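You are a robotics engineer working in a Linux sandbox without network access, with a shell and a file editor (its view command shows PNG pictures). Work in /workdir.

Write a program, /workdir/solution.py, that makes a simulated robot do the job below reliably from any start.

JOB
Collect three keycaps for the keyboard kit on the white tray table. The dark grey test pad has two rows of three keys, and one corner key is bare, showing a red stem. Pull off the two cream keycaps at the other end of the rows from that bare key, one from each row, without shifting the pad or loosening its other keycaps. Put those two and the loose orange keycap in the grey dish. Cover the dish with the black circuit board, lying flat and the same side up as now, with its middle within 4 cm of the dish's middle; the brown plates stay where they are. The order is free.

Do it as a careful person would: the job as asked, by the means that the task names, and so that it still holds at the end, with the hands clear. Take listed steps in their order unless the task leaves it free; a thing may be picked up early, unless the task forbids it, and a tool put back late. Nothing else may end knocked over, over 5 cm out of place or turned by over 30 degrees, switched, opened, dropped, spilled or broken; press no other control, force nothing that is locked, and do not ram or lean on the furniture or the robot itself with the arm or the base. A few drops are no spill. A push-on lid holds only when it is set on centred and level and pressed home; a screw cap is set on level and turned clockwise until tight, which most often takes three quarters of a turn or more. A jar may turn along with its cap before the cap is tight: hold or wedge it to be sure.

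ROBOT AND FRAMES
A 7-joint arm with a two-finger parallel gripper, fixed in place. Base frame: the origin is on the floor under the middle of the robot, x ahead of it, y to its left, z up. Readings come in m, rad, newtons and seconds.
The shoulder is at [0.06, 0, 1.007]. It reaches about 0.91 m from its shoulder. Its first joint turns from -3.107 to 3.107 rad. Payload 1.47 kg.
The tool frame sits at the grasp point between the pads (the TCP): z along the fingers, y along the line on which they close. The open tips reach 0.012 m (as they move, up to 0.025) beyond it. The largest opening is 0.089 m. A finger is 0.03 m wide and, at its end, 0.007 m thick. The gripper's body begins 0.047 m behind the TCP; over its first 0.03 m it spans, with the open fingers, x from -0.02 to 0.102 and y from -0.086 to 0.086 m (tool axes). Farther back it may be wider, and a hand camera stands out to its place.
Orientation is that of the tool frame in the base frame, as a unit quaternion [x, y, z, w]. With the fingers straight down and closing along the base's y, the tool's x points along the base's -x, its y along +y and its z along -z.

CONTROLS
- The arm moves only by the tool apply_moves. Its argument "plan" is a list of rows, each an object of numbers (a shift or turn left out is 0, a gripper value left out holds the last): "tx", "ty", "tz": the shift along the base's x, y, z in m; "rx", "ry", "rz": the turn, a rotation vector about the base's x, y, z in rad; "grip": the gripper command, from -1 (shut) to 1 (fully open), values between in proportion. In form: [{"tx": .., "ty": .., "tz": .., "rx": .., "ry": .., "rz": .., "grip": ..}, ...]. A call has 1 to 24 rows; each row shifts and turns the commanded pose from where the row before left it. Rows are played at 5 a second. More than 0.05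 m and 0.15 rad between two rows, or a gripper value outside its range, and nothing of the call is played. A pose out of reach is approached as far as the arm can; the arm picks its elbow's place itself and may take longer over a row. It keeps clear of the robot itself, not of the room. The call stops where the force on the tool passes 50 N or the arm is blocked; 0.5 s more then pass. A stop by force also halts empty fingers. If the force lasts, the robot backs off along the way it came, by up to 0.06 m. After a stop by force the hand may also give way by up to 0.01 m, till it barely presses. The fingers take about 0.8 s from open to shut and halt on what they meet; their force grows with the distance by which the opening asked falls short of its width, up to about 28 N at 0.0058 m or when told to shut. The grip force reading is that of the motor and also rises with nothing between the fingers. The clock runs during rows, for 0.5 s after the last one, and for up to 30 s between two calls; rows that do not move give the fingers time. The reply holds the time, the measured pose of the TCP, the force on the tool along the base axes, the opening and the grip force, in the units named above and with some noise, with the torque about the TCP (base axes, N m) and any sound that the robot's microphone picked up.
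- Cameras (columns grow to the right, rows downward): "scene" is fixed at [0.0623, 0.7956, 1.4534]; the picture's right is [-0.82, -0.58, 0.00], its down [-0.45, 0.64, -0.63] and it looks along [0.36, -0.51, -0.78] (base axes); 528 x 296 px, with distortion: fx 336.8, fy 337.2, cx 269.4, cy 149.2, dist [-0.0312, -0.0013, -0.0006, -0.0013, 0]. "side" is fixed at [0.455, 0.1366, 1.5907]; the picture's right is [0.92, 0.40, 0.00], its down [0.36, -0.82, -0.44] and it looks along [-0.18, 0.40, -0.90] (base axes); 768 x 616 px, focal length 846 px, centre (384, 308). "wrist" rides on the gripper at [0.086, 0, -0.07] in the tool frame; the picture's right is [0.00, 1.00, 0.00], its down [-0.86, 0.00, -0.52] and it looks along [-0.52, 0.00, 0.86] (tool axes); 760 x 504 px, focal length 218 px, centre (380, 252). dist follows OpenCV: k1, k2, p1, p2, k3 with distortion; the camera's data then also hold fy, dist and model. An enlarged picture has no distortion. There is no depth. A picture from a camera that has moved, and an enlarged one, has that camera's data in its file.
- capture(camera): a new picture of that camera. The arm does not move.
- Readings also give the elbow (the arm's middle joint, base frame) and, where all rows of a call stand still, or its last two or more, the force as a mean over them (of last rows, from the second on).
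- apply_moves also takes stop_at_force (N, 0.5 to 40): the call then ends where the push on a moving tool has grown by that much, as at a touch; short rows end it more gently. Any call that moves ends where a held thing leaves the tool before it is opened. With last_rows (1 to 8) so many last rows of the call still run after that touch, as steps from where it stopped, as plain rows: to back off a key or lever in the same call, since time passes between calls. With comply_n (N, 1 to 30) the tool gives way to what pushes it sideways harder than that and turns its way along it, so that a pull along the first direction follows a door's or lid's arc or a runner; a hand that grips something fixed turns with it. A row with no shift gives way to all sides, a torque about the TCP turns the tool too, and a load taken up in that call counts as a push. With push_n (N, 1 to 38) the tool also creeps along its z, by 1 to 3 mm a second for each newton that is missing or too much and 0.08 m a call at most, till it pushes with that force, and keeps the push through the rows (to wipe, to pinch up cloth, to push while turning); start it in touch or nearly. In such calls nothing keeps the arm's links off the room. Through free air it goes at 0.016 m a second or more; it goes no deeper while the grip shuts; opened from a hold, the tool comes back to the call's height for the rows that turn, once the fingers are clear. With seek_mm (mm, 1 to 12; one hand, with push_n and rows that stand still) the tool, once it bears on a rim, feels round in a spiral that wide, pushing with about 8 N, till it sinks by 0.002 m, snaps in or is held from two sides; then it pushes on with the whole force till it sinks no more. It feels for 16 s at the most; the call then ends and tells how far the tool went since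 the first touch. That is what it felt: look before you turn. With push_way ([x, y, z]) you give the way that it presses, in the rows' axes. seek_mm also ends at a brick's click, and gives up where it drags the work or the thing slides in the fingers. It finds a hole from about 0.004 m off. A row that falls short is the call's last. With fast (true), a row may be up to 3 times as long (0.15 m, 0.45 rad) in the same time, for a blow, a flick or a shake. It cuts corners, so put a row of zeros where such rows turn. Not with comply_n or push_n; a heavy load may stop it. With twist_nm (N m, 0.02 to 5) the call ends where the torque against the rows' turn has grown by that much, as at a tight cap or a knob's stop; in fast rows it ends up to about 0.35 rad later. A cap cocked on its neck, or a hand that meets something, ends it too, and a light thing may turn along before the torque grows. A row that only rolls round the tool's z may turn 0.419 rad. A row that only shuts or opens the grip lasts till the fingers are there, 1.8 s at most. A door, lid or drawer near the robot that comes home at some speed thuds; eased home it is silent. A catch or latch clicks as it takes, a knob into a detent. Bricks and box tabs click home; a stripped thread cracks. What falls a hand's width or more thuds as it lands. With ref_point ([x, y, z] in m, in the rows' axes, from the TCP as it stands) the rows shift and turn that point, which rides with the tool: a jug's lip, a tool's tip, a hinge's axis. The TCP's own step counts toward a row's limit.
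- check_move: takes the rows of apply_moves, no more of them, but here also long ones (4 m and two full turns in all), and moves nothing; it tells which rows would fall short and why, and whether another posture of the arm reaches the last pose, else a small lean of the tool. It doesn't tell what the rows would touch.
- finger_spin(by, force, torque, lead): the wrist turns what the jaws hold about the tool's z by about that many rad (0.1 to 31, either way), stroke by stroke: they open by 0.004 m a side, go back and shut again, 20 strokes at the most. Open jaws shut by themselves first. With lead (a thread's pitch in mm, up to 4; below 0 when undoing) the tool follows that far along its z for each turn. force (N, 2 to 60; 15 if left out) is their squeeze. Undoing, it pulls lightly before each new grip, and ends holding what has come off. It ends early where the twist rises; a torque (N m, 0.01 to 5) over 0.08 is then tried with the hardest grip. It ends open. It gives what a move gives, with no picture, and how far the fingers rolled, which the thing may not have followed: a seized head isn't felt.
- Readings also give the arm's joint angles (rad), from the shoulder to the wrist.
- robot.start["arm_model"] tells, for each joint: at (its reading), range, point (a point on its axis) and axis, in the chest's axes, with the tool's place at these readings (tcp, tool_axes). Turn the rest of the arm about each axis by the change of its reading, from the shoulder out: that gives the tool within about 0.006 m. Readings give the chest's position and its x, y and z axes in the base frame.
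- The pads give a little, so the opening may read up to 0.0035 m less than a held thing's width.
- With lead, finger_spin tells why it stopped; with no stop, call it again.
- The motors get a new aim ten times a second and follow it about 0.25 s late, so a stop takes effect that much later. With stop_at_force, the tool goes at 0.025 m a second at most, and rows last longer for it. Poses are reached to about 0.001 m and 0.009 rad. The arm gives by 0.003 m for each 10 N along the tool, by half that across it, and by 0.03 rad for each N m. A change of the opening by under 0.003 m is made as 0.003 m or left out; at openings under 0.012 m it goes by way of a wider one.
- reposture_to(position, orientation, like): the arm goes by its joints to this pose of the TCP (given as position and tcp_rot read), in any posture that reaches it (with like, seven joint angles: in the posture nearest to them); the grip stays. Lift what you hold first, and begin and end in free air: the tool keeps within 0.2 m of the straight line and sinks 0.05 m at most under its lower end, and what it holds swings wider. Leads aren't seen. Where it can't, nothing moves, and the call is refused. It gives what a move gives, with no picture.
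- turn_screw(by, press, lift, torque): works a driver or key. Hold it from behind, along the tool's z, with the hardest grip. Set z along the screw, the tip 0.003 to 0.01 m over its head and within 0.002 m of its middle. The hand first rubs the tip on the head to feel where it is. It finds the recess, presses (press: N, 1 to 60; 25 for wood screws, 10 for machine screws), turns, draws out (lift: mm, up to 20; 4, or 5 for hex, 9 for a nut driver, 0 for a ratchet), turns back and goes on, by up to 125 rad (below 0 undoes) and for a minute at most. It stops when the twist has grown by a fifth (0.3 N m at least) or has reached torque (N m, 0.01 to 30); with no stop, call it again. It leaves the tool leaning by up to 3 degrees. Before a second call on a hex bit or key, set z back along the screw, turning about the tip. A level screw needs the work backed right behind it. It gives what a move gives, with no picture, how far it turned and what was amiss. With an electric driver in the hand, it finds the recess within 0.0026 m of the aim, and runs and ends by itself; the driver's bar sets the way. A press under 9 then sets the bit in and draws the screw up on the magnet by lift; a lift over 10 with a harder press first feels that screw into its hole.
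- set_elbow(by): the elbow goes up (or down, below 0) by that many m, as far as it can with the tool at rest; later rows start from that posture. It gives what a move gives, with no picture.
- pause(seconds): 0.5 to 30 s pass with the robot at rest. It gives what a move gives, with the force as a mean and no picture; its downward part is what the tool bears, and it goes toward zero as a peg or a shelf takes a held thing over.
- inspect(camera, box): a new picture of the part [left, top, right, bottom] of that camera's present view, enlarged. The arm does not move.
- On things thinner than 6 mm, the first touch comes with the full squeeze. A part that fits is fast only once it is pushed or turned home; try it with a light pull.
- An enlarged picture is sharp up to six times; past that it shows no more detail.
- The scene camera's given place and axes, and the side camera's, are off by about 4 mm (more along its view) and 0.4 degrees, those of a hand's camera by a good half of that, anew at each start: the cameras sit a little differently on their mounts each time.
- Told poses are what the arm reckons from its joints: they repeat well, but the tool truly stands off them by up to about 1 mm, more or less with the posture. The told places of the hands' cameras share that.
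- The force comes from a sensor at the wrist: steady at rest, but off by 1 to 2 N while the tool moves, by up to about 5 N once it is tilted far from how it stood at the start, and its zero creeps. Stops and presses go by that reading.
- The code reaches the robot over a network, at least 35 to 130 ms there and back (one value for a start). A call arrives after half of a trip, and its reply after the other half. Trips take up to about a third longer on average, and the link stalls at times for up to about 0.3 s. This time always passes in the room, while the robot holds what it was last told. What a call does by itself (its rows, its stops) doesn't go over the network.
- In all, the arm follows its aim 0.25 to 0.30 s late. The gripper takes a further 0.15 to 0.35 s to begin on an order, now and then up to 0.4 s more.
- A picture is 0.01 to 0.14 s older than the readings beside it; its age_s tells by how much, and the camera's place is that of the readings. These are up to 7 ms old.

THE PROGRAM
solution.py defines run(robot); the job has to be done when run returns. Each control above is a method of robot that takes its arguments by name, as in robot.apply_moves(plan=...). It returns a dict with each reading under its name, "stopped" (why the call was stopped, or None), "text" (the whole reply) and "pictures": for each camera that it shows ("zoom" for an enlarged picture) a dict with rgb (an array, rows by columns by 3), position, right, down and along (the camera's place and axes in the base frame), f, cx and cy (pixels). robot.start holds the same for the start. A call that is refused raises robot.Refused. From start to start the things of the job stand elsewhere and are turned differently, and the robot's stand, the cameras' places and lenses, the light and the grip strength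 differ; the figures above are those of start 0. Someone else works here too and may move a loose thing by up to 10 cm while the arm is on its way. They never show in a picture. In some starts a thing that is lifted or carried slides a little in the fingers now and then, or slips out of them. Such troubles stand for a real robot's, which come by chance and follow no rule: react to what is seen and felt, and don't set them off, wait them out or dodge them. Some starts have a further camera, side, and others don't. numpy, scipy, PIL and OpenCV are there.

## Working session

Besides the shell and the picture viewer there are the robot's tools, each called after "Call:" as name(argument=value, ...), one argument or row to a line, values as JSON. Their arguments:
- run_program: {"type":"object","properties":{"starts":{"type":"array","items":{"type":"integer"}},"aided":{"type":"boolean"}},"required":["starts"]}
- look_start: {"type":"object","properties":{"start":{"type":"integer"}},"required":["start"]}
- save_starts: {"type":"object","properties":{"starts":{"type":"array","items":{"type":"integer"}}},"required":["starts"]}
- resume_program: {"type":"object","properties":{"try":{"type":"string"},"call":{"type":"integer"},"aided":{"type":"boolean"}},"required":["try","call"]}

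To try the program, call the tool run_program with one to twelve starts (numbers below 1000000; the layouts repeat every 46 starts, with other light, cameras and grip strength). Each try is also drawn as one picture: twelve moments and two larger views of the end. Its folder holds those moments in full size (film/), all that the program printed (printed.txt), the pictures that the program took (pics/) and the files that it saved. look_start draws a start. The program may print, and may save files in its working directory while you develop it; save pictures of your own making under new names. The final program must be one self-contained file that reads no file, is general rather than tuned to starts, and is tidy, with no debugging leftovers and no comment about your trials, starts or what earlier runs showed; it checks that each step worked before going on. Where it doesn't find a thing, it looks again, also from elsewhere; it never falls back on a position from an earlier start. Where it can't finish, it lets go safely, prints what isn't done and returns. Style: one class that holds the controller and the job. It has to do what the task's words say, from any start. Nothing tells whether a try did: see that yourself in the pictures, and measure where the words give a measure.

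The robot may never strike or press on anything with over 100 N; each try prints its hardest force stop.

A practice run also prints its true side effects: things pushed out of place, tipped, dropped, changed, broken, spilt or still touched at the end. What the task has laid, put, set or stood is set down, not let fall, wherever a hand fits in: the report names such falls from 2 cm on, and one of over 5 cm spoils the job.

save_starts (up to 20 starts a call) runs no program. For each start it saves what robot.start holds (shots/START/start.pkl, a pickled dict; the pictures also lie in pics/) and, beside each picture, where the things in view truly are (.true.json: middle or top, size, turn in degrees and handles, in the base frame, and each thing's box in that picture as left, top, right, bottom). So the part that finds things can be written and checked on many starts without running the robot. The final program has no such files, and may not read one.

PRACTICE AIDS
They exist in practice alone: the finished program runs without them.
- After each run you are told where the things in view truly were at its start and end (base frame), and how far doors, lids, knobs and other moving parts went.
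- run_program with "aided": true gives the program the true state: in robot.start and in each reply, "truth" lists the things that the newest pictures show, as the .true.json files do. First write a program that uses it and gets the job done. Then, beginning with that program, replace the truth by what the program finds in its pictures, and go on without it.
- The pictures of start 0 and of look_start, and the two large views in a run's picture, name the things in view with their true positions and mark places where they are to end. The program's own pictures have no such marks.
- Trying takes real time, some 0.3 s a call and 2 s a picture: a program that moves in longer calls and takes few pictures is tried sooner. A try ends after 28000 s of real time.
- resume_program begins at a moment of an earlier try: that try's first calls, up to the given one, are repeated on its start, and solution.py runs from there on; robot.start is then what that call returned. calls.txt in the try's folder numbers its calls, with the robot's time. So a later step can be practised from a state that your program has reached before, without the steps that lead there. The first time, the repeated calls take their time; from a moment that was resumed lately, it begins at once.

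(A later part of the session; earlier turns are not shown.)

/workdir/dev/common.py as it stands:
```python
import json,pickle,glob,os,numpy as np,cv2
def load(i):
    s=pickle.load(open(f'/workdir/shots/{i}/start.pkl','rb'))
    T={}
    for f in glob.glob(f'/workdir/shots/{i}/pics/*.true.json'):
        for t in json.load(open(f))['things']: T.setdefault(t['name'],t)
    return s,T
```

```bash
cd /workdir; python3 -c "
import sys; sys.path.insert(0,'dev')
from common import *
for i in range(46):
    s,T=load(i)
    p=T['six-key test pad']; c=np.array(p['centre']); a=np.radians(p['yaw']); R=np.array([[np.cos(a),np.sin(a),0],[-np.sin(a),np.cos(a),0],[0,0,1]])
    out=[]
    for n in ['keycap one','keycap two','keycap three','keycap four','keycap five','test key six']:
        if n in T: out.append(n[-5:]+str(np.round(R@(np.array(T[n]['centre'])-c)*1000).astype(int).tolist()))
    print(i,p['yaw'],p['tilt'],p['size'],p['foot_top_z'],' '.join(out), T['orange keycap']['tilt'], T['black circuit board']['size'],T['grey test dish']['size'])
s,T=load(2)
for t in T.values(): print(t)
"
python3 -c "
import sys; sys.path.insert(0,'dev')
from common import *
for k in range(3):
  ims=[]
  for i in range(k*12,k*12+12):
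    s,T=load(i); im=cv2.resize(s['pictures']['side']['rgb'][:,:,::-1],(500,400),interpolation=cv2.INTER_AREA); cv2.putText(im,str(i),(5,25),0,1,(0,255,255),2); ims.append(im)
  cv2.imwrite(f'dev/side{k}.png',np.vstack([np.hstack(ims[j*4:j*4+4]) for j in range(3)]))
"
```

```text
0 -78.0 7 [0.1, 0.1, 0.023] [0.74, 0.774] p one[-19, -17, 12] p two[0, -17, 12] three[19, -17, 12]  four[-19, -36, 10]  five[1, -36, 10] y six[19, -36, 6] 0 [0.188, 0.082, 0.002] [0.115, 0.095, 0.018]
1 0.0 0 [0.1, 0.1, 0.023] [0.74, 0.763] p one[-19, -16, 14] p two[0, -16, 14] three[19, -16, 14]  four[-19, -35, 14]  five[0, -35, 14] y six[19, -35, 11] 0 [0.188, 0.082, 0.002] [0.115, 0.095, 0.018]
2 0.0 0 [0.1, 0.1, 0.023] [0.74, 0.763] p one[-19, -16, 14] p two[0, -16, 14] three[19, -16, 14]  four[-19, -35, 14]  five[0, -35, 14] y six[19, -35, 11] 0 [0.188, 0.082, 0.002] [0.115, 0.095, 0.018]
3 0.0 0 [0.1, 0.1, 0.023] [0.74, 0.763] p one[-19, -16, 14]  four[-19, -35, 14] 0 [0.188, 0.082, 0.002] [0.115, 0.095, 0.018]
4 0.0 0 [0.1, 0.1, 0.023] [0.74, 0.763] p one[-19, -16, 14]  four[-19, -35, 14] 0 [0.188, 0.082, 0.002] [0.115, 0.095, 0.018]
5 0.0 0 [0.1, 0.1, 0.023] [0.74, 0.763] p one[-19, -16, 14]  four[-19, -35, 14] 0 [0.188, 0.082, 0.002] [0.115, 0.095, 0.018]
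6 0.0 0 [0.1, 0.1, 0.023] [0.74, 0.763] p one[-19, -16, 14] p two[0, -16, 14] three[19, -16, 14]  four[-19, -35, 14]  five[0, -35, 14] y six[19, -35, 11] 0 [0.188, 0.082, 0.002] [0.115, 0.095, 0.018]
7 -90.0 1 [0.1, 0.1, 0.023] [0.74, 0.765] p one[-18, -17, 14]  four[-18, -36, 14] 0 [0.188, 0.082, 0.002] [0.115, 0.095, 0.018]
8 85.0 0 [0.1, 0.1, 0.023] [0.74, 0.763] p one[-19, -16, 14]  four[-19, -35, 14] 0 [0.188, 0.082, 0.002] [0.115, 0.095, 0.018]
9 0.0 0 [0.1, 0.1, 0.023] [0.74, 0.763] p one[-19, -16, 14] p two[0, -16, 14] three[19, -16, 14]  four[-19, -35, 14]  five[0, -35, 14] y six[19, -35, 11] 0 [0.188, 0.082, 0.002] [0.115, 0.095, 0.018]
10 100.0 0 [0.1, 0.1, 0.023] [0.74, 0.763] p one[-19, -16, 14] p two[0, -16, 14] three[18, -16, 14]  four[-19, -35, 14]  five[0, -36, 14] 0 [0.188, 0.082, 0.002] [0.115, 0.095, 0.018]
11 0.0 0 [0.1, 0.1, 0.023] [0.74, 0.763] p one[-19, -16, 14] p two[0, -16, 14] three[19, -16, 14]  four[-19, -35, 14]  five[0, -35, 14] y six[19, -35, 11] 0 [0.188, 0.082, 0.002] [0.115, 0.095, 0.018]
12 0.0 0 [0.1, 0.1, 0.023] [0.74, 0.763] p one[-19, -16, 14] p two[0, -16, 14] three[19, -16, 14]  four[-19, -35, 14]  five[0, -35, 14] y six[19, -35, 11] 0 [0.188, 0.082, 0.002] [0.115, 0.095, 0.018]
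13 0.0 0 [0.1, 0.1, 0.023] [0.74, 0.763] p one[-19, -16, 14] p two[0, -16, 14] three[19, -16, 14]  four[-19, -35, 14]  five[0, -35, 14] y six[19, -35, 11] 0 [0.188, 0.082, 0.002] [0.115, 0.095, 0.018]
14 0.0 0 [0.1, 0.1, 0.023] [0.74, 0.763] p one[-19, -16, 14] p two[0, -16, 14] three[19, -16, 14]  four[-19, -35, 14]  five[0, -35, 14] 0 [0.188, 0.082, 0.002] [0.115, 0.095, 0.018]
15 0.0 0 [0.1, 0.1, 0.023] [0.74, 0.763] p one[-19, -16, 14] p two[0, -16, 14] three[19, -16, 14]  four[-19, -35, 14]  five[0, -35, 14] 0 [0.188, 0.082, 0.002] [0.115, 0.095, 0.018]
16 0.0 0 [0.1, 0.1, 0.023] [0.74, 0.763] p one[-19, -16, 14]  four[-19, -35, 14] 0 [0.188, 0.082, 0.002] [0.115, 0.095, 0.018]
17 0.0 0 [0.1, 0.1, 0.023] [0.74, 0.763] p one[-19, -16, 14] p two[0, -16, 14] three[19, -16, 14]  four[-19, -35, 14]  five[0, -35, 14] y six[19, -35, 11] 0 [0.188, 0.082, 0.002] [0.115, 0.095, 0.018]
18 0.0 0 [0.1, 0.1, 0.023] [0.74, 0.763] p one[-19, -16, 14]  four[-19, -35, 14] 0 [0.188, 0.082, 0.002] [0.115, 0.095, 0.018]
19 0.0 0 [0.1, 0.1, 0.023] [0.74, 0.763] p one[-19, -16, 14]  four[-19, -35, 14] 0 [0.188, 0.082, 0.002] [0.115, 0.095, 0.018]
20 0.0 0 [0.1, 0.1, 0.023] [0.74, 0.763] p one[-19, -16, 14] p two[0, -16, 14]  four[-19, -35, 14]  five[0, -35, 14] 0 [0.188, 0.082, 0.002] [0.115, 0.095, 0.018]
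21 0.0 0 [0.1, 0.1, 0.023] [0.74, 0.763] p one[-19, -16, 14] p two[0, -16, 14] three[19, -16, 14]  four[-19, -35, 14]  five[0, -35, 14] y six[19, -35, 11] 0 [0.188, 0.082, 0.002] [0.115, 0.095, 0.018]
22 0.0 0 [0.1, 0.1, 0.023] [0.74, 0.763] p one[-19, -16, 14] p two[0, -16, 14] three[19, -16, 14]  four[-19, -35, 14]  five[0, -35, 14] y six[19, -35, 11] 0 [0.188, 0.082, 0.002] [0.115, 0.095, 0.018]
23 0.0 0 [0.1, 0.1, 0.023] [0.74, 0.763] p one[-19, -16, 14]  four[-19, -35, 14]  five[0, -35, 14] 0 [0.188, 0.082, 0.002] [0.115, 0.095, 0.018]
24 0.0 0 [0.1, 0.1, 0.023] [0.74, 0.763] p one[-19, -16, 14]  four[-19, -35, 14] 0 [0.188, 0.082, 0.002] [0.115, 0.095, 0.018]
25 0.0 0 [0.1, 0.1, 0.023] [0.74, 0.763] p one[-19, -16, 14]  four[-19, -35, 14] 0 [0.188, 0.082, 0.002] [0.115, 0.095, 0.018]
26 0.0 0 [0.1, 0.1, 0.023] [0.74, 0.763] p one[-19, -16, 14]  four[-19, -35, 14] 0 [0.188, 0.082, 0.002] [0.115, 0.095, 0.018]
27 0.0 0 [0.1, 0.1, 0.023] [0.74, 0.763] p one[-19, -16, 14]  four[-19, -35, 14] 0 [0.188, 0.082, 0.002] [0.115, 0.095, 0.018]
28 89.0 0 [0.1, 0.1, 0.023] [0.74, 0.763] p one[-19, -16, 14] p two[0, -16, 14] three[19, -16, 14]  four[-18, -35, 14] 0 [0.188, 0.082, 0.002] [0.115, 0.095, 0.018]
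29 0.0 0 [0.1, 0.1, 0.023] [0.74, 0.763] p one[-19, -16, 14] p two[0, -16, 14] three[19, -16, 14]  four[-19, -35, 14]  five[0, -35, 14] 0 [0.188, 0.082, 0.002] [0.115, 0.095, 0.018]
30 0.0 0 [0.1, 0.1, 0.023] [0.74, 0.763] p one[-19, -16, 14]  four[-19, -35, 14] 2 [0.188, 0.082, 0.002] [0.115, 0.095, 0.018]
31 0.0 0 [0.1, 0.1, 0.023] [0.74, 0.763] p one[-19, -16, 14] p two[0, -16, 14]  four[-19, -35, 14]  five[0, -35, 14] y six[19, -35, 11] 0 [0.188, 0.082, 0.002] [0.115, 0.095, 0.018]
32 0.0 0 [0.1, 0.1, 0.023] [0.74, 0.763] p one[-19, -16, 14] p two[0, -16, 14] three[19, -16, 14]  four[-19, -35, 14]  five[0, -35, 14] y six[19, -35, 11] 0 [0.188, 0.082, 0.002] [0.115, 0.095, 0.018]
33 0.0 0 [0.1, 0.1, 0.023] [0.74, 0.763] p one[-19, -16, 14] p two[0, -16, 14] three[19, -16, 14]  four[-19, -35, 14]  five[0, -35, 14] y six[19, -35, 11] 0 [0.188, 0.082, 0.002] [0.115, 0.095, 0.018]
34 -10.0 0 [0.1, 0.1, 0.023] [0.74, 0.763] p one[-19, -15, 14] p two[0, -16, 14] three[19, -16, 14]  four[-19, -35, 14]  five[0, -36, 14] y six[19, -35, 11] 0 [0.188, 0.082, 0.002] [0.115, 0.095, 0.018]
35 0.0 0 [0.1, 0.1, 0.023] [0.74, 0.763] p one[-19, -16, 14] p two[0, -16, 14] three[19, -16, 14]  four[-19, -35, 14]  five[0, -35, 14] 0 [0.188, 0.082, 0.002] [0.115, 0.095, 0.018]
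36 0.0 0 [0.1, 0.1, 0.023] [0.74, 0.763] p one[-19, -16, 14]  four[-19, -35, 14] 0 [0.188, 0.082, 0.002] [0.115, 0.095, 0.018]
37 0.0 0 [0.1, 0.1, 0.023] [0.74, 0.763] p one[-19, -16, 14] p two[0, -16, 14] three[19, -16, 14]  four[-19, -35, 14]  five[0, -35, 14] y six[19, -35, 11] 0 [0.188, 0.082, 0.002] [0.115, 0.095, 0.018]
38 0.0 0 [0.1, 0.1, 0.023] [0.74, 0.763] p one[-19, -16, 14]  four[-19, -35, 14] 0 [0.188, 0.082, 0.002] [0.115, 0.095, 0.018]
39 0.0 0 [0.1, 0.1, 0.023] [0.74, 0.763] p one[-19, -16, 14] p two[0, -16, 14] three[19, -16, 14]  four[-19, -35, 14]  five[0, -35, 14] y six[19, -35, 11] 0 [0.188, 0.082, 0.002] [0.115, 0.095, 0.018]
40 0.0 0 [0.1, 0.1, 0.023] [0.74, 0.763] p one[-19, -16, 14] p two[0, -16, 14] three[19, -16, 14]  four[-19, -35, 14]  five[0, -35, 14] y six[19, -35, 11] 0 [0.188, 0.082, 0.002] [0.115, 0.095, 0.018]
41 101.0 0 [0.1, 0.1, 0.023] [0.74, 0.763] p one[-20, -17, 14]  four[-19, -35, 14] 0 [0.188, 0.082, 0.002] [0.115, 0.095, 0.018]
42 0.0 0 [0.1, 0.1, 0.023] [0.74, 0.763] p one[-19, -16, 14] p two[0, -16, 14] three[19, -16, 14]  four[-19, -35, 14]  five[0, -35, 14] y six[19, -35, 11] 0 [0.188, 0.082, 0.002] [0.115, 0.095, 0.018]
43 0.0 0 [0.1, 0.1, 0.023] [0.74, 0.763] p one[-19, -16, 14] p two[0, -16, 14] three[19, -16, 14]  four[-19, -35, 14]  five[0, -35, 14] 0 [0.188, 0.082, 0.002] [0.115, 0.095, 0.018]
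44 0.0 0 [0.1, 0.1, 0.023] [0.74, 0.763] p one[-19, -16, 14]  four[-19, -35, 14] 0 [0.188, 0.082, 0.002] [0.115, 0.095, 0.018]
45 1.0 0 [0.1, 0.1, 0.023] [0.74, 0.763] p one[-19, -17, 14] p two[0, -16, 14] three[19, -16, 14]  four[-19, -36, 14]  five[0, -35, 14] y six[19, -35, 11] 0 [0.188, 0.082, 0.002] [0.115, 0.095, 0.018]
{'name': 'keycap four', 'centre': [0.501, 0.415, 0.765], 'size': [0.018, 0.018, 0.009], 'yaw': 0.0, 'tilt': 0, 'foot_top_z': [0.761, 0.77], 'box': [432, 262, 445, 274]}
{'name': 'test dish', 'top': [0.405, 0.5, 0.744], 'size': [0.109, 0.089], 'yaw': -90.0}
{'name': 'keycap one', 'centre': [0.501, 0.434, 0.765], 'size': [0.018, 0.018, 0.009], 'yaw': 0.0, 'tilt': 0, 'foot_top_z': [0.761, 0.77], 'box': [444, 262, 458, 274]}
{'name': 'orange keycap', 'centre': [0.409, 0.385, 0.744], 'size': [0.018, 0.018, 0.009], 'yaw': -156.0, 'tilt': 0, 'foot_top_z': [0.74, 0.749], 'box': [415, 196, 431, 212]}
{'name': 'black circuit board', 'centre': [0.287, 0.518, 0.747], 'size': [0.188, 0.082, 0.002], 'yaw': -90.0, 'tilt': 0, 'foot_top_z': [0.746, 0.748], 'box': [464, 43, 647, 138]}
{'name': 'grey test dish', 'centre': [0.405, 0.5, 0.749], 'size': [0.115, 0.095, 0.018], 'yaw': -90.0, 'tilt': 0, 'foot_top_z': [0.74, 0.758], 'box': [461, 165, 571, 238]}
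{'name': 'six-key test pad', 'centre': [0.52, 0.45, 0.751], 'size': [0.1, 0.1, 0.023], 'yaw': 0.0, 'tilt': 0, 'foot_top_z': [0.74, 0.763], 'box': [423, 243, 497, 297]}
{'name': 'keycap five', 'centre': [0.52, 0.415, 0.765], 'size': [0.018, 0.018, 0.009], 'yaw': 0.0, 'tilt': 0, 'foot_top_z': [0.761, 0.77], 'box': [431, 272, 443, 284]}
{'name': 'keycap two', 'centre': [0.52, 0.434, 0.765], 'size': [0.018, 0.018, 0.009], 'yaw': 0.0, 'tilt': 0, 'foot_top_z': [0.761, 0.77], 'box': [443, 272, 456, 284]}
{'name': 'test key six', 'centre': [0.539, 0.415, 0.762], 'handles': [[0.539, 0.415, 0.766]], 'moves': 'slides', 'axis': [0.0, 0.0, -1.0], 'now': -0.0, 'shut_open': [0.0, 0.004]}
{'name': 'keycap three', 'centre': [0.539, 0.434, 0.765], 'size': [0.018, 0.018, 0.009], 'yaw': 0.0, 'tilt': 0, 'foot_top_z': [0.761, 0.77], 'box': [441, 282, 454, 293]}
{'name': 'brown stepped plate', 'centre': [0.286, 0.516, 0.744], 'size': [0.189, 0.09, 0.003], 'yaw': -90.0, 'tilt': 0, 'foot_top_z': [0.743, 0.746], 'box': [462, 37, 660, 142]}
{'name': 'six-key test pad cord', 'centre': [0.53, 0.535, 0.766], 'corners': [[0.548, 0.544, 0.774], [0.52, 0.57, 0.772], [0.52, 0.5, 0.748], [0.52, 0.5, 0.748]], 'top_z': 0.789, 'box': [489, 272, 539, 301]}
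{'name': 'six-key test pad plug', 'centre': [0.52, 0.6, 0.761], 'size': [0.036, 0.04, 0.043], 'yaw': 0.0, 'tilt': 0, 'foot_top_z': [0.74, 0.783], 'box': [536, 264, 581, 294]}
{'name': 'flat pin box', 'centre': [0.656, 0.418, 0.703], 'size': [0.028, 0.06, 0.006], 'yaw': -110.0, 'tilt': 0, 'foot_top_z': [0.7, 0.706], 'box': [412, 305, 436, 323]}
```

View /workdir/dev/side0.png

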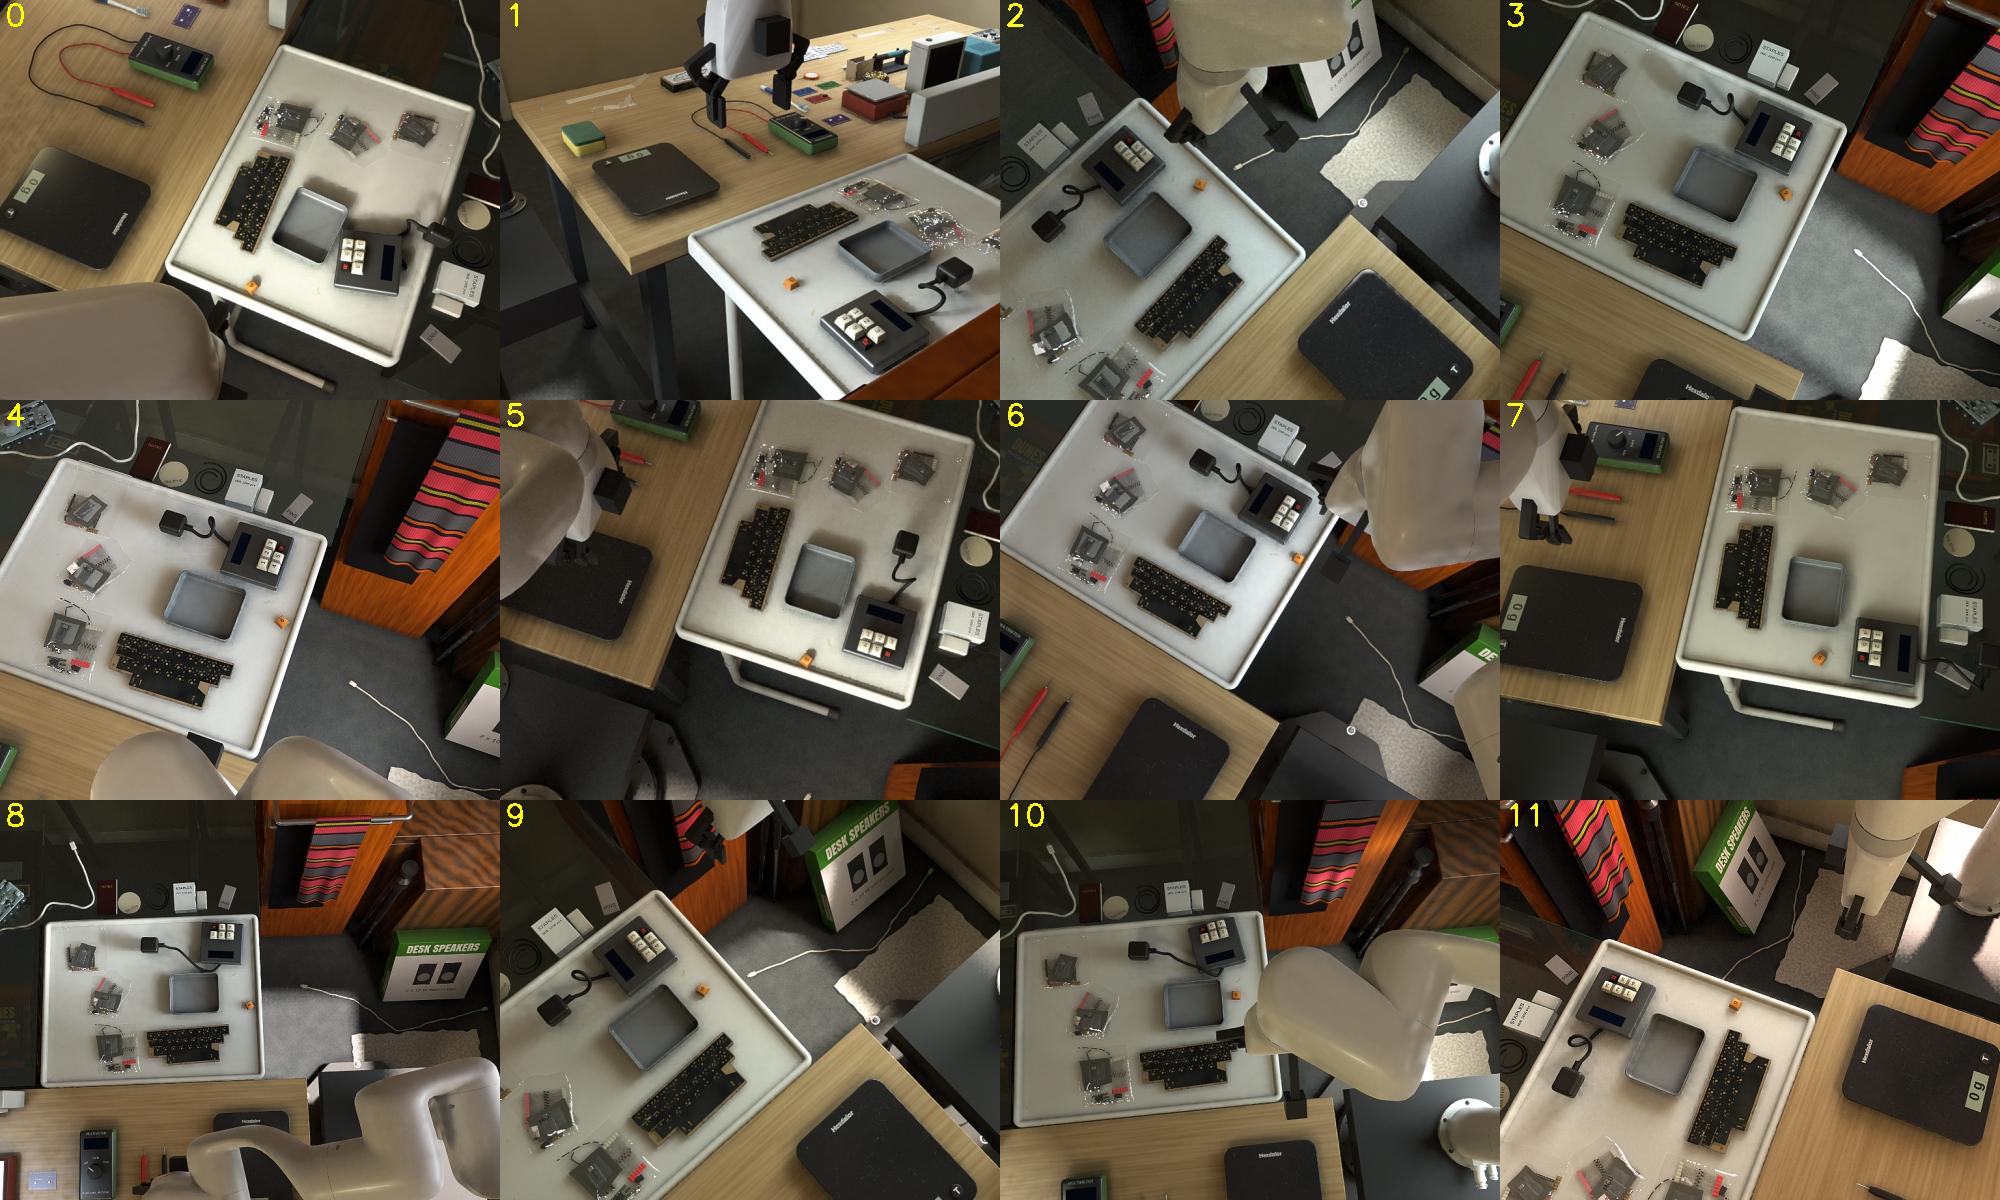

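```bash
cd /workdir; cat >> dev/common.py <<'EOF'
def project(c,P):
    P=np.atleast_2d(P)-np.array(c['position']); z=P@np.array(c['along']); x=P@np.array(c['right'])/z; y=P@np.array(c['down'])/z
    if 'dist' in c:
        k1,k2,p1,p2,k3=c['dist']; r=x*x+y*y; g=1+k1*r+k2*r*r+k3*r**3
        x,y=x*g+2*p1*x*y+p2*(r+2*x*x), y*g+p1*(r+2*y*y)+2*p2*x*y
    return np.stack([c['f']*x+c['cx'],c.get('fy',c['f'])*y+c['cy']],1),z
def ortho(c,x0,x1,y0,y1,z,res):
    xs=np.arange(x0,x1,res); ys=np.arange(y1,y0,-res); X,Y=np.meshgrid(xs,ys)
    uv,d=project(c,np.stack([X.ravel(),Y.ravel(),np.full(X.size,z)],1)); uv[d<0.01]=-10
    m=uv.reshape(*X.shape,2).astype(np.float32)
    return cv2.remap(c['rgb'],m[...,0]-.5,m[...,1]-.5,cv2.INTER_CUBIC)
EOF
python3 -c "
import sys; sys.path.insert(0,'dev')
from common import *
L=[0,1,7,8,10,14,16,24,26,28,29,30,31,34,35,41,42,43,45,2]
ims=[]
for i in L:
    s,T=load(i); b=T['black circuit board']['centre']
    im=ortho(s['pictures']['side'],b[0]-.08,b[0]+.38,b[1]-.2,b[1]+.24,.75,.00115)[:,:,::-1].copy()[:380,:398]; cv2.putText(im,str(i),(5,25),0,1,(0,255,255),2); ims.append(im)
cv2.imwrite(f'dev/o.png',np.vstack([np.hstack(ims[j*5:j*5+5]) for j in range(4)]))
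"
```

```text
(no output)
```

View /workdir/dev/o.png

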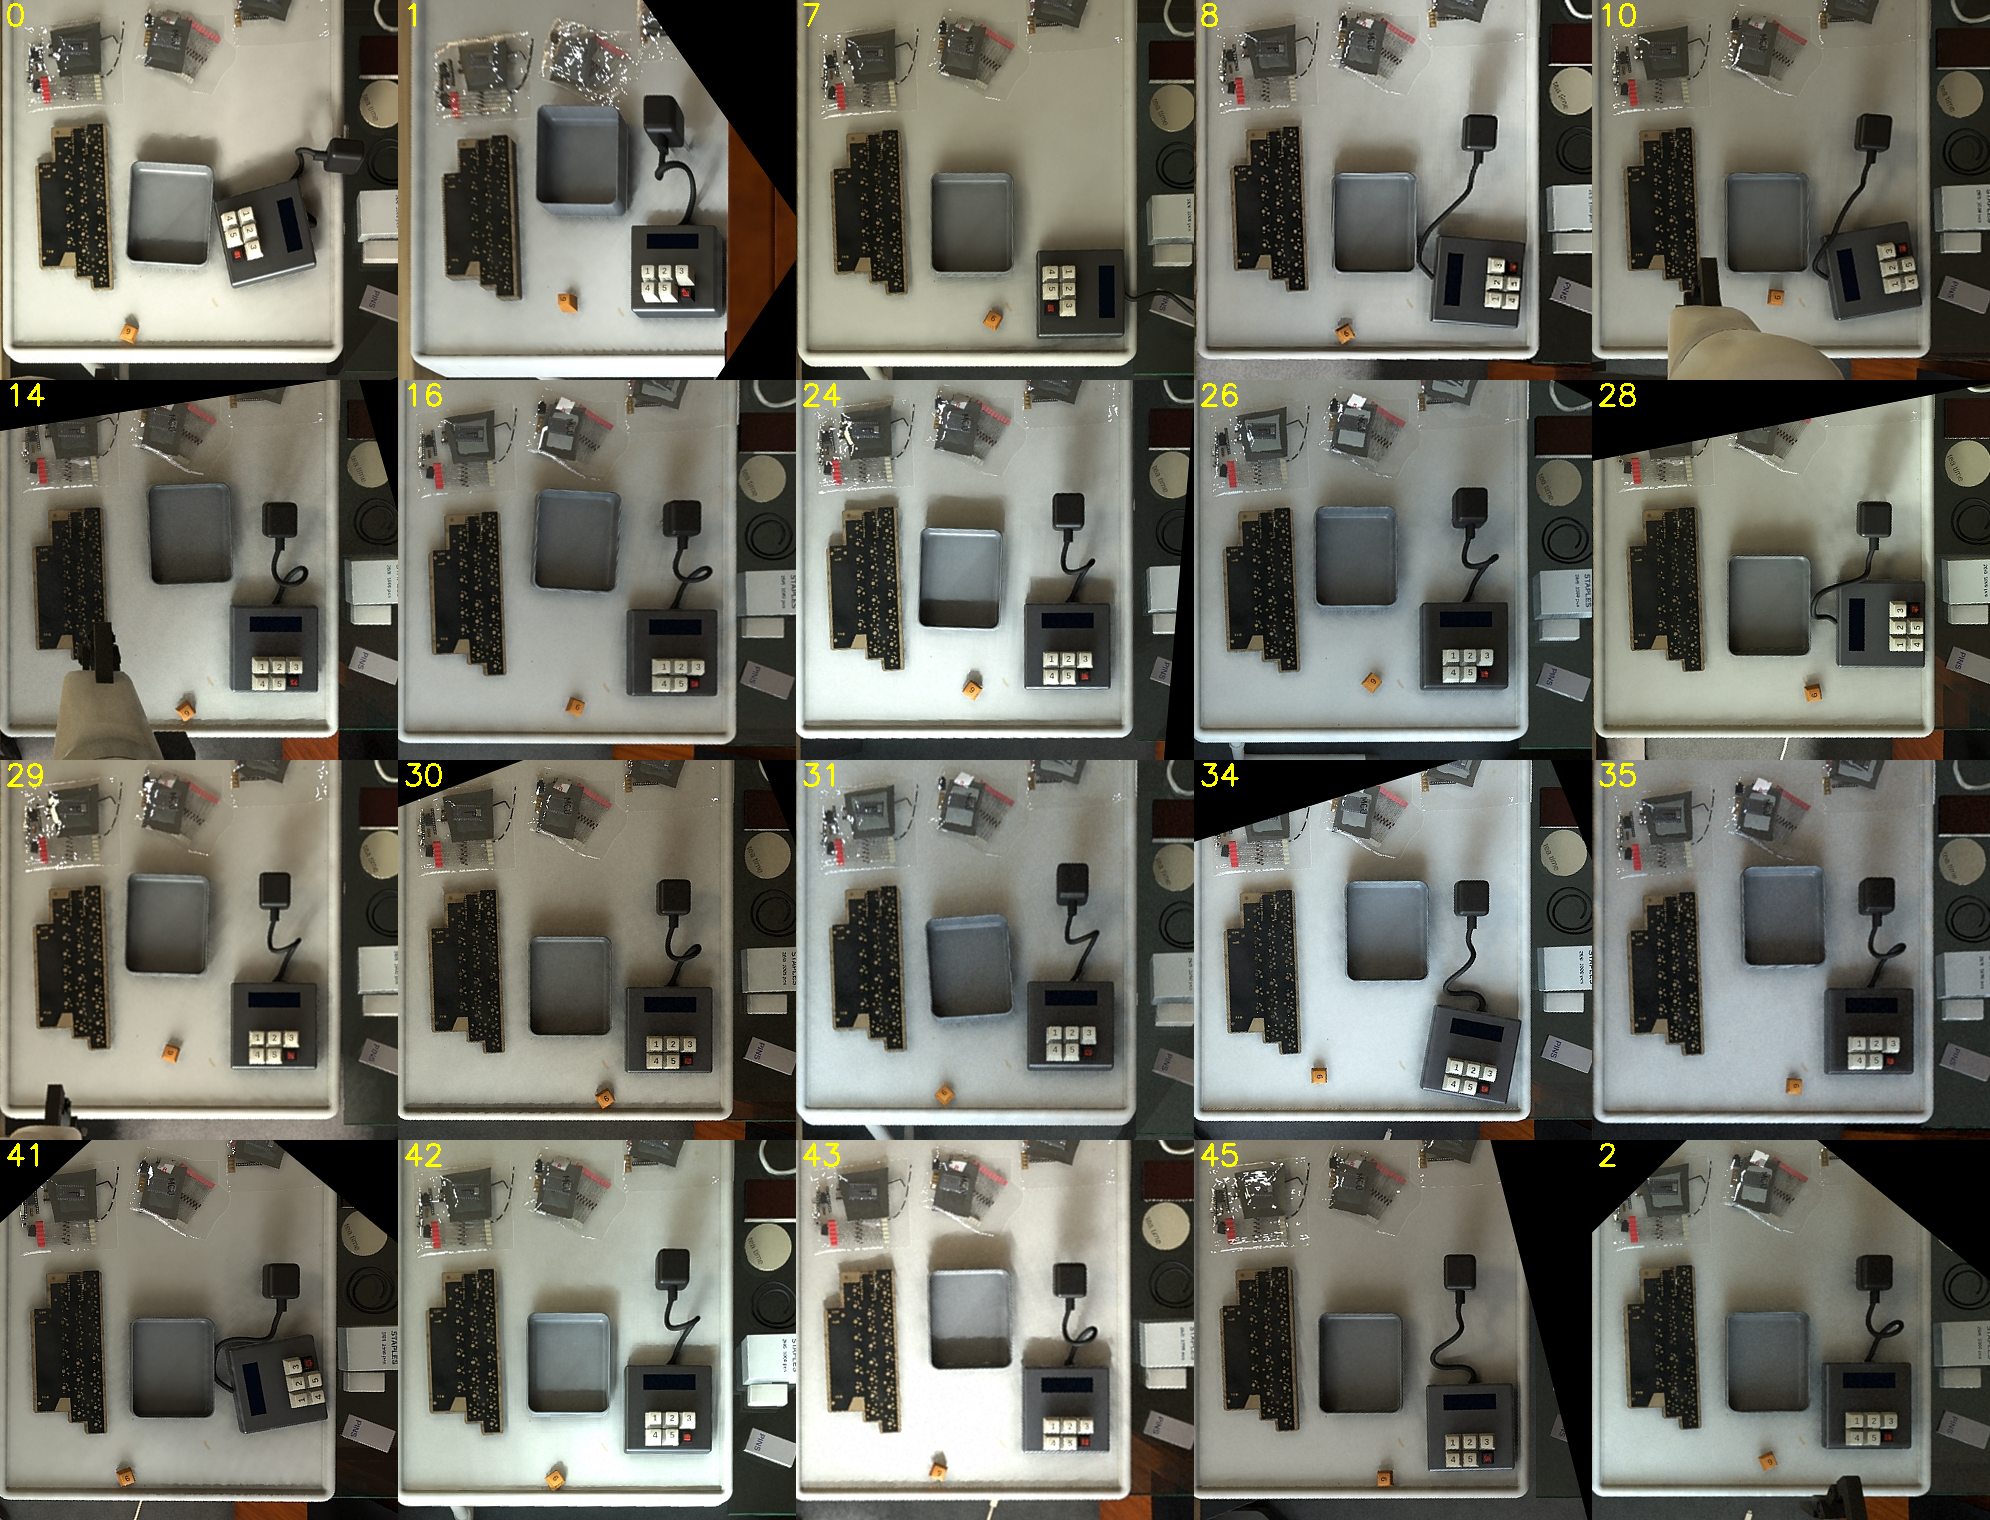

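```bash
cd /workdir; cat > dev/base.py <<'EOF'
import numpy as np, cv2, pickle, time
from scipy.spatial.transform import Rotation as Rot
DOWN=Rot.from_quat([0,1,0,0])
def Rz(a): return Rot.from_rotvec([0,0,a])
def ext(w): return 0.012+np.sqrt(0.055**2-(w/2-0.009)**2)-0.042039
def gcmd(w): return float(np.clip(w/0.0888*2-1,-1,1))
class D:
    def __init__(s,robot):
        s.r=robot; s.last=robot.start; s.p=np.array(s.last['position']); s.R=Rot.from_quat(s.last['tcp_rot']); s.T={}; s.up(s.last); s.n=0
    def up(s,o):
        s.last=o
        for t in o.get('truth',[]) or []: s.T[t['name']]=t
        return o
    def say(s,tag=''):
        o=s.last; print(tag,'t',o['clock'],'p',o['position'],'F',o['ft_force'],'M',o['wrist_torque'],'w',o['gripper_width'],'gf',o['gripper_force'],'stop',o['stopped'], {k:v for k,v in o.items() if 'sound' in k or 'mean' in k})
    def sync(s):
        s.p=np.array(s.last['position']); s.R=Rot.from_quat(s.last['tcp_rot'])
    def go(s,p=None,R=None,w=None,step=0.04,hold=0,**kw):
        p=s.p if p is None else np.array(p,float); R=s.R if R is None else R
        d=p-s.p; rv=(R*s.R.inv()).as_rotvec()
        n=max(1,int(np.ceil(max(np.linalg.norm(d)/step,np.linalg.norm(rv)/0.14))))
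        row=dict(zip(['tx','ty','tz','rx','ry','rz'],map(float,np.r_[d,rv]/n)))
        if w is not None: row['grip']=gcmd(w)
        rows=[row]*n+[{'tx':0.0}]*hold
        while rows:
            o=s.up(s.r.apply_moves(plan=rows[:24],**kw)); rows=rows[24:]
            if o['stopped']: s.sync(); return o
        s.p,s.R=p,R
        return o
    def cap(s,cam='wrist'):
        return s.up(s.r.capture(camera=cam))['pictures'][cam]
    def zoom(s,P,half,cam='wrist',c=None):
        c=c or s.cap(cam); d=np.array(P)-c['position']; z=d@c['along']; u=c['f']*(d@c['right'])/z+c['cx']; v=c['f']*(d@c['down'])/z+c['cy']; h=c['f']*half/z
        H,W=c['rgb'].shape[:2]
        o=s.up(s.r.inspect(camera=cam,box=[int(max(0,u-h*1.5)),int(max(0,v-h)),int(min(W,u+h*1.5)),int(min(H,v+h))]))
        return o['pictures']['zoom']
    def camat(s,P,R,dist):
        "TCP position that puts P on the camera axis at this distance"
        return np.array(P)-R.apply(np.array([0.086,0,-0.07])+dist*np.array([-0.518,0,0.855]))
EOF
cat dev/base.py > solution.py; cat >> solution.py <<'EOF'
def run(robot):
    import os; print(os.getcwd(), os.path.exists('/workdir/dev/base.py'))
    d=D(robot); print(list(d.T))
    k=np.array(d.T['keycap four']['centre'])+[0.012,0.01,0]
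    d.go([0.42,0.45,1.0],DOWN); d.say(); print(d.last['text']); print(d.last.keys(), d.last['pictures'].keys())
    d.cap()
    for yaw,tilt,dist in [(0,0,0.2),(np.pi/2,0,0.2),(np.pi/2,-0.5,0.2),(0,-0.5,0.2)]:
        R=Rz(yaw)*Rot.from_rotvec([0,tilt,0])*DOWN
        d.go(d.camat(k,R,dist),R); d.say()
        z=d.zoom(k,0.035); print({a:(b if a!='rgb' else b.shape) for a,b in z.items()})
    b=np.array(d.T['black circuit board']['centre'])
    R=Rot.from_rotvec([0,0.545,0])*DOWN
    d.go(d.camat(b,R,0.25),R); d.say()
    c=d.cap(); d.zoom(b,0.075,c=c)
    d.zoom(b+[0,0.05,0],0.045,c=c); d.zoom(b+[0,-0.05,0],0.045,c=c)
    R=Rot.from_rotvec([0,-0.4,0])*DOWN
    d.go(d.camat(b,R,0.26),R); d.say(); d.zoom(b,0.07)
    for w in [0.0888,0.07,0.05,0.04,0.03,0.02,0.01,0.0]:
        d.go(w=w,hold=3); d.say(w)
        if w in (0.04,0.02): d.cap()
EOF
```

```text
(no output)
```

Call:
run_program(
  starts=[2],
  aided=true,
)

```text
start 2: the program ran to its end; ended at 33 s after 32 calls; force stops 0; side effects: none; picture: runs/004_start2/film.png
truly, at the start (base frame, m): keycap four middle [0.501, 0.415, 0.765], turned 0.0 degrees; test dish top [0.405, 0.5, 0.744], turned -90.0 degrees; keycap one middle [0.501, 0.434, 0.765], turned 0.0 degrees; orange keycap middle [0.409, 0.385, 0.744], turned -156.0 degrees; black circuit board middle [0.287, 0.518, 0.747], turned -90.0 degrees; grey test dish middle [0.405, 0.5, 0.749], turned -90.0 degrees; six-key test pad middle [0.52, 0.45, 0.751], turned 0.0 degrees; keycap five middle [0.52, 0.415, 0.765], turned 0.0 degrees; keycap two middle [0.52, 0.434, 0.765], turned 0.0 degrees; test key six middle [0.539, 0.415, 0.762], slid to -0.0 (shut 0.0, open 0.004); keycap three middle [0.539, 0.434, 0.765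], turned 0.0 degrees; brown stepped plate middle [0.286, 0.516, 0.744], turned -90.0 degrees; brown stepped plate middle [0.286, 0.516, 0.741], turned -90.0 degrees; six-key test pad cord middle [0.53, 0.535, 0.766]; six-key test pad plug middle [0.52, 0.6, 0.761], turned 0.0 degrees; flat pin box middle [0.656, 0.418, 0.703], turned -110.0 degrees
truly, at the end (base frame, m): keycap four middle [0.501, 0.415, 0.765], turned 0.0 degrees; test dish top [0.405, 0.5, 0.744], turned -90.0 degrees; keycap one middle [0.501, 0.434, 0.765], turned 0.0 degrees; orange keycap middle [0.409, 0.385, 0.744], turned -156.0 degrees; black circuit board middle [0.287, 0.518, 0.747], turned -90.0 degrees; grey test dish middle [0.405, 0.5, 0.749], turned -90.0 degrees; six-key test pad middle [0.52, 0.45, 0.751], turned 0.0 degrees; brown stepped plate middle [0.286, 0.516, 0.744], turned -90.0 degrees; brown stepped plate middle [0.286, 0.516, 0.741], turned -90.0 degrees; audio jack middle [0.243, 0.657, 0.743], turned -97.0 degrees; reset switch middle [0.235, 0.665, 0.743], turned -114.0 degrees; short light strip middle [0.232, 0.682, 0.741], turned -89.0 degrees; brass standoff middle [0.242, 0.679, 0.742], turned -85.0 degrees; narrow red and cream diode strip middle [0.284, 0.655, 0.742], turned -177.0 degrees; 12-way socket strip middle [0.235, 0.687, 0.742], turned -89.0 degrees; audio jack middle [0.242, 0.694, 0.743], turned -83.0 degrees
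truly, parts that move: test key six slides from 0 (shut) to 4 (open) mm: -0 at the start, -0 to -0 on the way, -0 at the end
,  6.000e-04, -8.545e-01]), 'f': 1448.9, 'cx': 386.6, 'cy': 265.3, 'age_s': 0.024, 'rgb': (504, 760, 3)}
 t 7.1 p [0.5092, 0.411, 0.8658] F [-0.1, 0.4, 0.2] M [-0.05, -0.01, 0.01] w 0.0888 gf 0.1 stop None {}
{'position': array([0.4858, 0.3291, 0.9368]), 'right': array([-0.9615,  0.2749, -0.0037]), 'down': array([0.233 , 0.8219, 0.5198]), 'along': array([ 0.1459,  0.4989, -0.8543]), 'f': 1430.1, 'cx': 376.7, 'cy': 288.0, 'age_s': 0.041, 'rgb': (504, 760, 3)}
 t 9.4 p [0.5108, 0.3848, 0.8545] F [0.2, 0.4, 0.0] M [-0.06, 0.04, 0.01] w 0.0888 gf 0.1 stop None {}
{'position': array([0.4876, 0.2871, 0.9008]), 'right': array([-0.9618,  0.2639,  0.0729]), 'down': array([0.2337, 0.6529, 0.7205]), 'along': array([ 0.1425,  0.71  , -0.6897]), 'f': 1393.9, 'cx': 367.2, 'cy': 267.9, 'age_s': 0.042, 'rgb': (504, 760, 3)}
 t 12.9 p [0.447, 0.4481, 0.8544] F [0.0, 0.0, 0.2] M [0.0, 0.01, -0.01] w 0.0888 gf 0.1 stop None {}
{'position': array([0.349 , 0.4722, 0.9002]), 'right': array([0.2624, 0.9623, 0.0718]), 'down': array([ 0.6513, -0.2315,  0.7227]), 'along': array([ 0.712 , -0.1429, -0.6875]), 'f': 1550.9, 'cx': 472.3, 'cy': 113.6, 'age_s': 0.036, 'rgb': (504, 760, 3)}
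 t 15.4 p [0.3224, 0.5405, 0.9018] F [0.7, 0.2, 0.3] M [-0.03, 0.04, 0.03] w 0.0888 gf 0.1 stop None {}
 t 18.2 p [0.1807, 0.5408, 0.8772] F [0.3, -0.4, 0.1] M [0.05, 0.06, 0.01] w 0.0888 gf 0.1 stop None {}
0.0888 t 19.9 p [0.181, 0.5408, 0.8773] F [0.5, -0.3, -0.1] M [0.05, 0.07, 0.0] w 0.0888 gf 0.0 stop None {'mean force': [0.52, -0.34, -0.02]}
0.07 t 21.8 p [0.181, 0.5408, 0.8772] F [0.5, -0.4, 0.0] M [0.06, 0.09, 0.0] w 0.0701 gf 0.2 stop None {'mean force': [0.5, -0.35, -0.01]}
0.05 t 23.9 p [0.181, 0.5408, 0.8772] F [0.5, -0.2, 0.0] M [0.03, 0.08, 0.0] w 0.0499 gf 0.1 stop None {'mean force': [0.51, -0.34, -0.03]}
0.04 t 25.7 p [0.181, 0.5408, 0.8773] F [0.5, -0.4, -0.1] M [0.05, 0.08, 0.01] w 0.0401 gf 0.0 stop None {'mean force': [0.52, -0.33, 0.0]}
0.03 t 27.7 p [0.181, 0.5408, 0.8773] F [0.5, -0.3, 0.0] M [0.05, 0.08, 0.01] w 0.03 gf 0.0 stop None {'mean force': [0.51, -0.33, 0.01]}
0.02 t 29.5 p [0.181, 0.5408, 0.8773] F [0.5, -0.3, 0.0] M [0.04, 0.07, 0.01] w 0.0199 gf 0.0 stop None {'mean force': [0.45, -0.33, 0.01]}
0.01 t 31.5 p [0.181, 0.5408, 0.8772] F [0.4, -0.3, 0.0] M [0.04, 0.06, 0.01] w 0.0101 gf 0.0 stop None {'mean force': [0.48, -0.33, 0.02]}
0.0 t 33.4 p [0.181, 0.5408, 0.8772] F [0.5, -0.3, 0.0] M [0.04, 0.07, 0.01] w 0.0 gf 22.7 stop None {'mean force': [0.43, -0.3, 0.01]}
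```

```bash
cd /workdir; ls runs/004_start2 runs/004_start2/pics; head -c 3000 runs/004_start2/printed.txt; cat runs/004_start2/calls.txt | head -20
```

```text
runs/004_start2:
calls.txt
film
film.png
pics
printed.txt
solution.py

runs/004_start2/pics:
000_scene.json
000_scene.png
000_side.json
000_side.png
000_wrist.json
000_wrist.png
002_wrist.json
002_wrist.png
004_wrist.json
004_wrist.png
005_zoom.json
005_zoom.png
008_wrist.json
008_wrist.png
009_zoom.json
009_zoom.png
011_wrist.json
011_wrist.png
012_zoom.json
012_zoom.png
015_wrist.json
015_wrist.png
016_zoom.json
016_zoom.png
018_wrist.json
018_wrist.png
019_zoom.json
019_zoom.png
020_zoom.json
020_zoom.png
021_zoom.json
021_zoom.png
024_wrist.json
024_wrist.png
025_zoom.json
025_zoom.png
031_wrist.json
031_wrist.png
035_wrist.json
035_wrist.png
/workdir/runs/004_start2 True
['keycap four', 'test dish', 'keycap one', 'orange keycap', 'black circuit board', 'grey test dish', 'six-key test pad', 'keycap five', 'keycap two', 'test key six', 'keycap three', 'brown stepped plate', 'six-key test pad cord', 'six-key test pad plug', 'flat pin box']
 t 1.4 p [0.4204, 0.4506, 0.9998] F [-0.1, 0.2, 0.3] M [-0.03, -0.01, 0.0] w 0.0888 gf 0.2 stop None {}
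clock: 1.4
position: [0.4204, 0.4506, 0.9998]
tcp_rot: [0.0, 1.0, -0.001, 0.0]
ft_force: [-0.1, 0.2, 0.3]
wrist_torque: [-0.03, -0.01, 0.0]
gripper_width: 0.0888
gripper_force: 0.2
joint angles: [0.82, 0.354, 0.094, 1.491, -0.035, 1.3, -2.222]
elbow: [0.1592, 0.1131, 1.2639]
joints allow a turn about the tool's z of: [5.76, -0.873]
chest position: [0.0001, -0.0001, 1.007]
chest axes: [[1.0, 0.0, 0.0], [0.0, 1.0, 0.0], [0.0, 0.0, 1.0]]
dict_keys(['stopped', 'text', 'clock', 'position', 'tcp_rot', 'ft_force', 'wrist_torque', 'gripper_width', 'gripper_force', 'joint angles', 'elbow', "joints allow a turn about the tool's z of", 'chest position', 'chest axes', 'truth', 'pictures']) dict_keys([])
 t 3.2 p [0.4953, 0.4247, 0.8652] F [0.1, -0.1, 0.3] M [0.02, 0.01, 0.0] w 0.0888 gf 0.1 stop None {}
{'position': array([0.41  , 0.4251, 0.9365]), 'right': array([-5.e-04,  1.e+00,  5.e-04]), 'down': array([8.545e-01, 3.000e-04, 5.193e-01]), 'along': array([ 5.193e-01,  6.000e-04, -8.545e-01]), 'f': 1448.9, 'cx': 386.6, 'cy': 265.3, 'age_s': 0.024, 'rgb': (504, 760, 3)}
 t 7.1 p [0.5092, 0.411, 0.8658] F [-0.1, 0.4, 0.2] M [-0.05, -0.01, 0.01] w 0.0888 gf 0.1 stop None {}
{'position': array([0.4858, 0.3291, 0.9368]), 'right': array([-0.9615,  0.2749, -0.0037]), 'down': array([0.233 , 0.8219, 0.5198]), 'along': array([ 0.1459,  0.4989, -0.8543]), 'f': 1430.1, 'cx': 376.7, 'cy': 288.0, 'age_s': 0.041, 'rgb': (504, 760, 3)}
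 t 9.4 p [0.5108, 0.3848, 0.8545] F [0.2, 0.4, 0.0] M [-0.06, 0.04, 0.01] w 0.0888 gf 0.1 stop None {}
{'position': array([0.4876, 0.2871, 0.9008]), 'right': array([-0.9618,  0.2639,  0.0729]), 'down': array([0.2337, 0.6529, 0.7205]), 'along': array([ 0.1425,  0.71  , -0.6897]), 'f': 1393.9, 'cx': 367.2, 'cy': 267.9, 'age_s': 0.042, 'rgb': (504, 760, 3)}
 t 12.9 p [0.447, 0.4481, 0.8544] F [0.0, 0.0, 0.2] M [0.0, 0.01, -0.01] w 0.0888 gf 0.1 stop None {}
{'position': array([0.349 , 0.4722, 0.9002]), 'right': array([0.2624, 0.9623, 0.0718]), 'down': array([ 0.6513, -0.2315,  0.7227]), 'along': array([ 0.712 , -0.1429, -0.6875]), 'f': 1550.9, 'cx': 472.3, 'cy': 113.6, 'age_s': 0.036, 'rgb': (504, 760, 3)}
 t 15.4 p [0.3224, 0.5405, 0.9018] F [0.7, 0.2, 0.3] M [-0.03, 0.04, 0.03] w 0.0888 gf 0.1 stop None {}
 t 18.2 p [0.1807, 0.5408, 0.8772] F [0.3, -0.4, 0.1] M [0.05, 0.06, 0.01] w 0.0888 gf 0.1 stop None {}
0.0888 t 19.9 p [0.181, 0.5408, 0.8773] F [0.5, -0.3, -0.1] M [0.05, 0.07, 0.0] w 0.0888 gf 0.0 stop None {'mean force': [0.52, -0.34, -0.02]}
0.07 t 21.8 p [0.181, 0.5408, 0.8772] F [0.5, -0.4, 0.0] M [0.06, 0.09, 0.0] w 0.0701 gf 0.2 stop 1 1.4 s apply_moves
2 1.6 s capture
3 3.2 s apply_moves
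4 3.3 s capture
5 3.5 s inspect
6 7.1 s apply_moves
7 7.2 s capture
8 7.4 s inspect
9 9.4 s apply_moves
10 9.6 s capture
11 9.7 s inspect
12 12.9 s apply_moves
13 13.0 s capture
14 13.2 s inspect
15 15.4 s apply_moves
16 15.6 s capture
17 15.7 s inspect
18 15.8 s inspect
19 16.0 s inspect
20 18.2 s apply_moves
```

```bash
cd /workdir; cat > dev/mont.py <<'EOF'
import sys,cv2,numpy as np
out,cols,w=sys.argv[1],int(sys.argv[2]),int(sys.argv[3]); ims=[]
for f in sys.argv[4:]:
    im=cv2.imread(f); s=w/im.shape[1]; im=cv2.resize(im,None,fx=s,fy=s,interpolation=cv2.INTER_AREA if s<1 else cv2.INTER_CUBIC); cv2.putText(im,'/'.join(f.split('/')[-3:]).replace('pics/','')[:-4],(3,14),0,.5,(0,255,255),1); ims.append(im)
H=max(i.shape[0] for i in ims); ims=[np.pad(i,((0,H-i.shape[0]),(0,w-i.shape[1]),(0,0))) for i in ims]
while len(ims)%cols: ims.append(np.zeros_like(ims[0]))
cv2.imwrite(out,np.vstack([np.hstack(ims[j:j+cols]) for j in range(0,len(ims),cols)]))
EOF
P=runs/004_start2/pics; python3 dev/mont.py dev/m.png 2 900 $P/005_zoom.png $P/009_zoom.png $P/012_zoom.png $P/016_zoom.png;  python3 dev/mont.py dev/m2.png 2 900 $P/019_zoom.png $P/020_zoom.png $P/021_zoom.png $P/025_zoom.png; python3 dev/mont.py dev/m3.png 2 900 $P/002_wrist.png $P/004_wrist.png $P/031_wrist.png $P/035_wrist.png
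```

```text
(no output)
```

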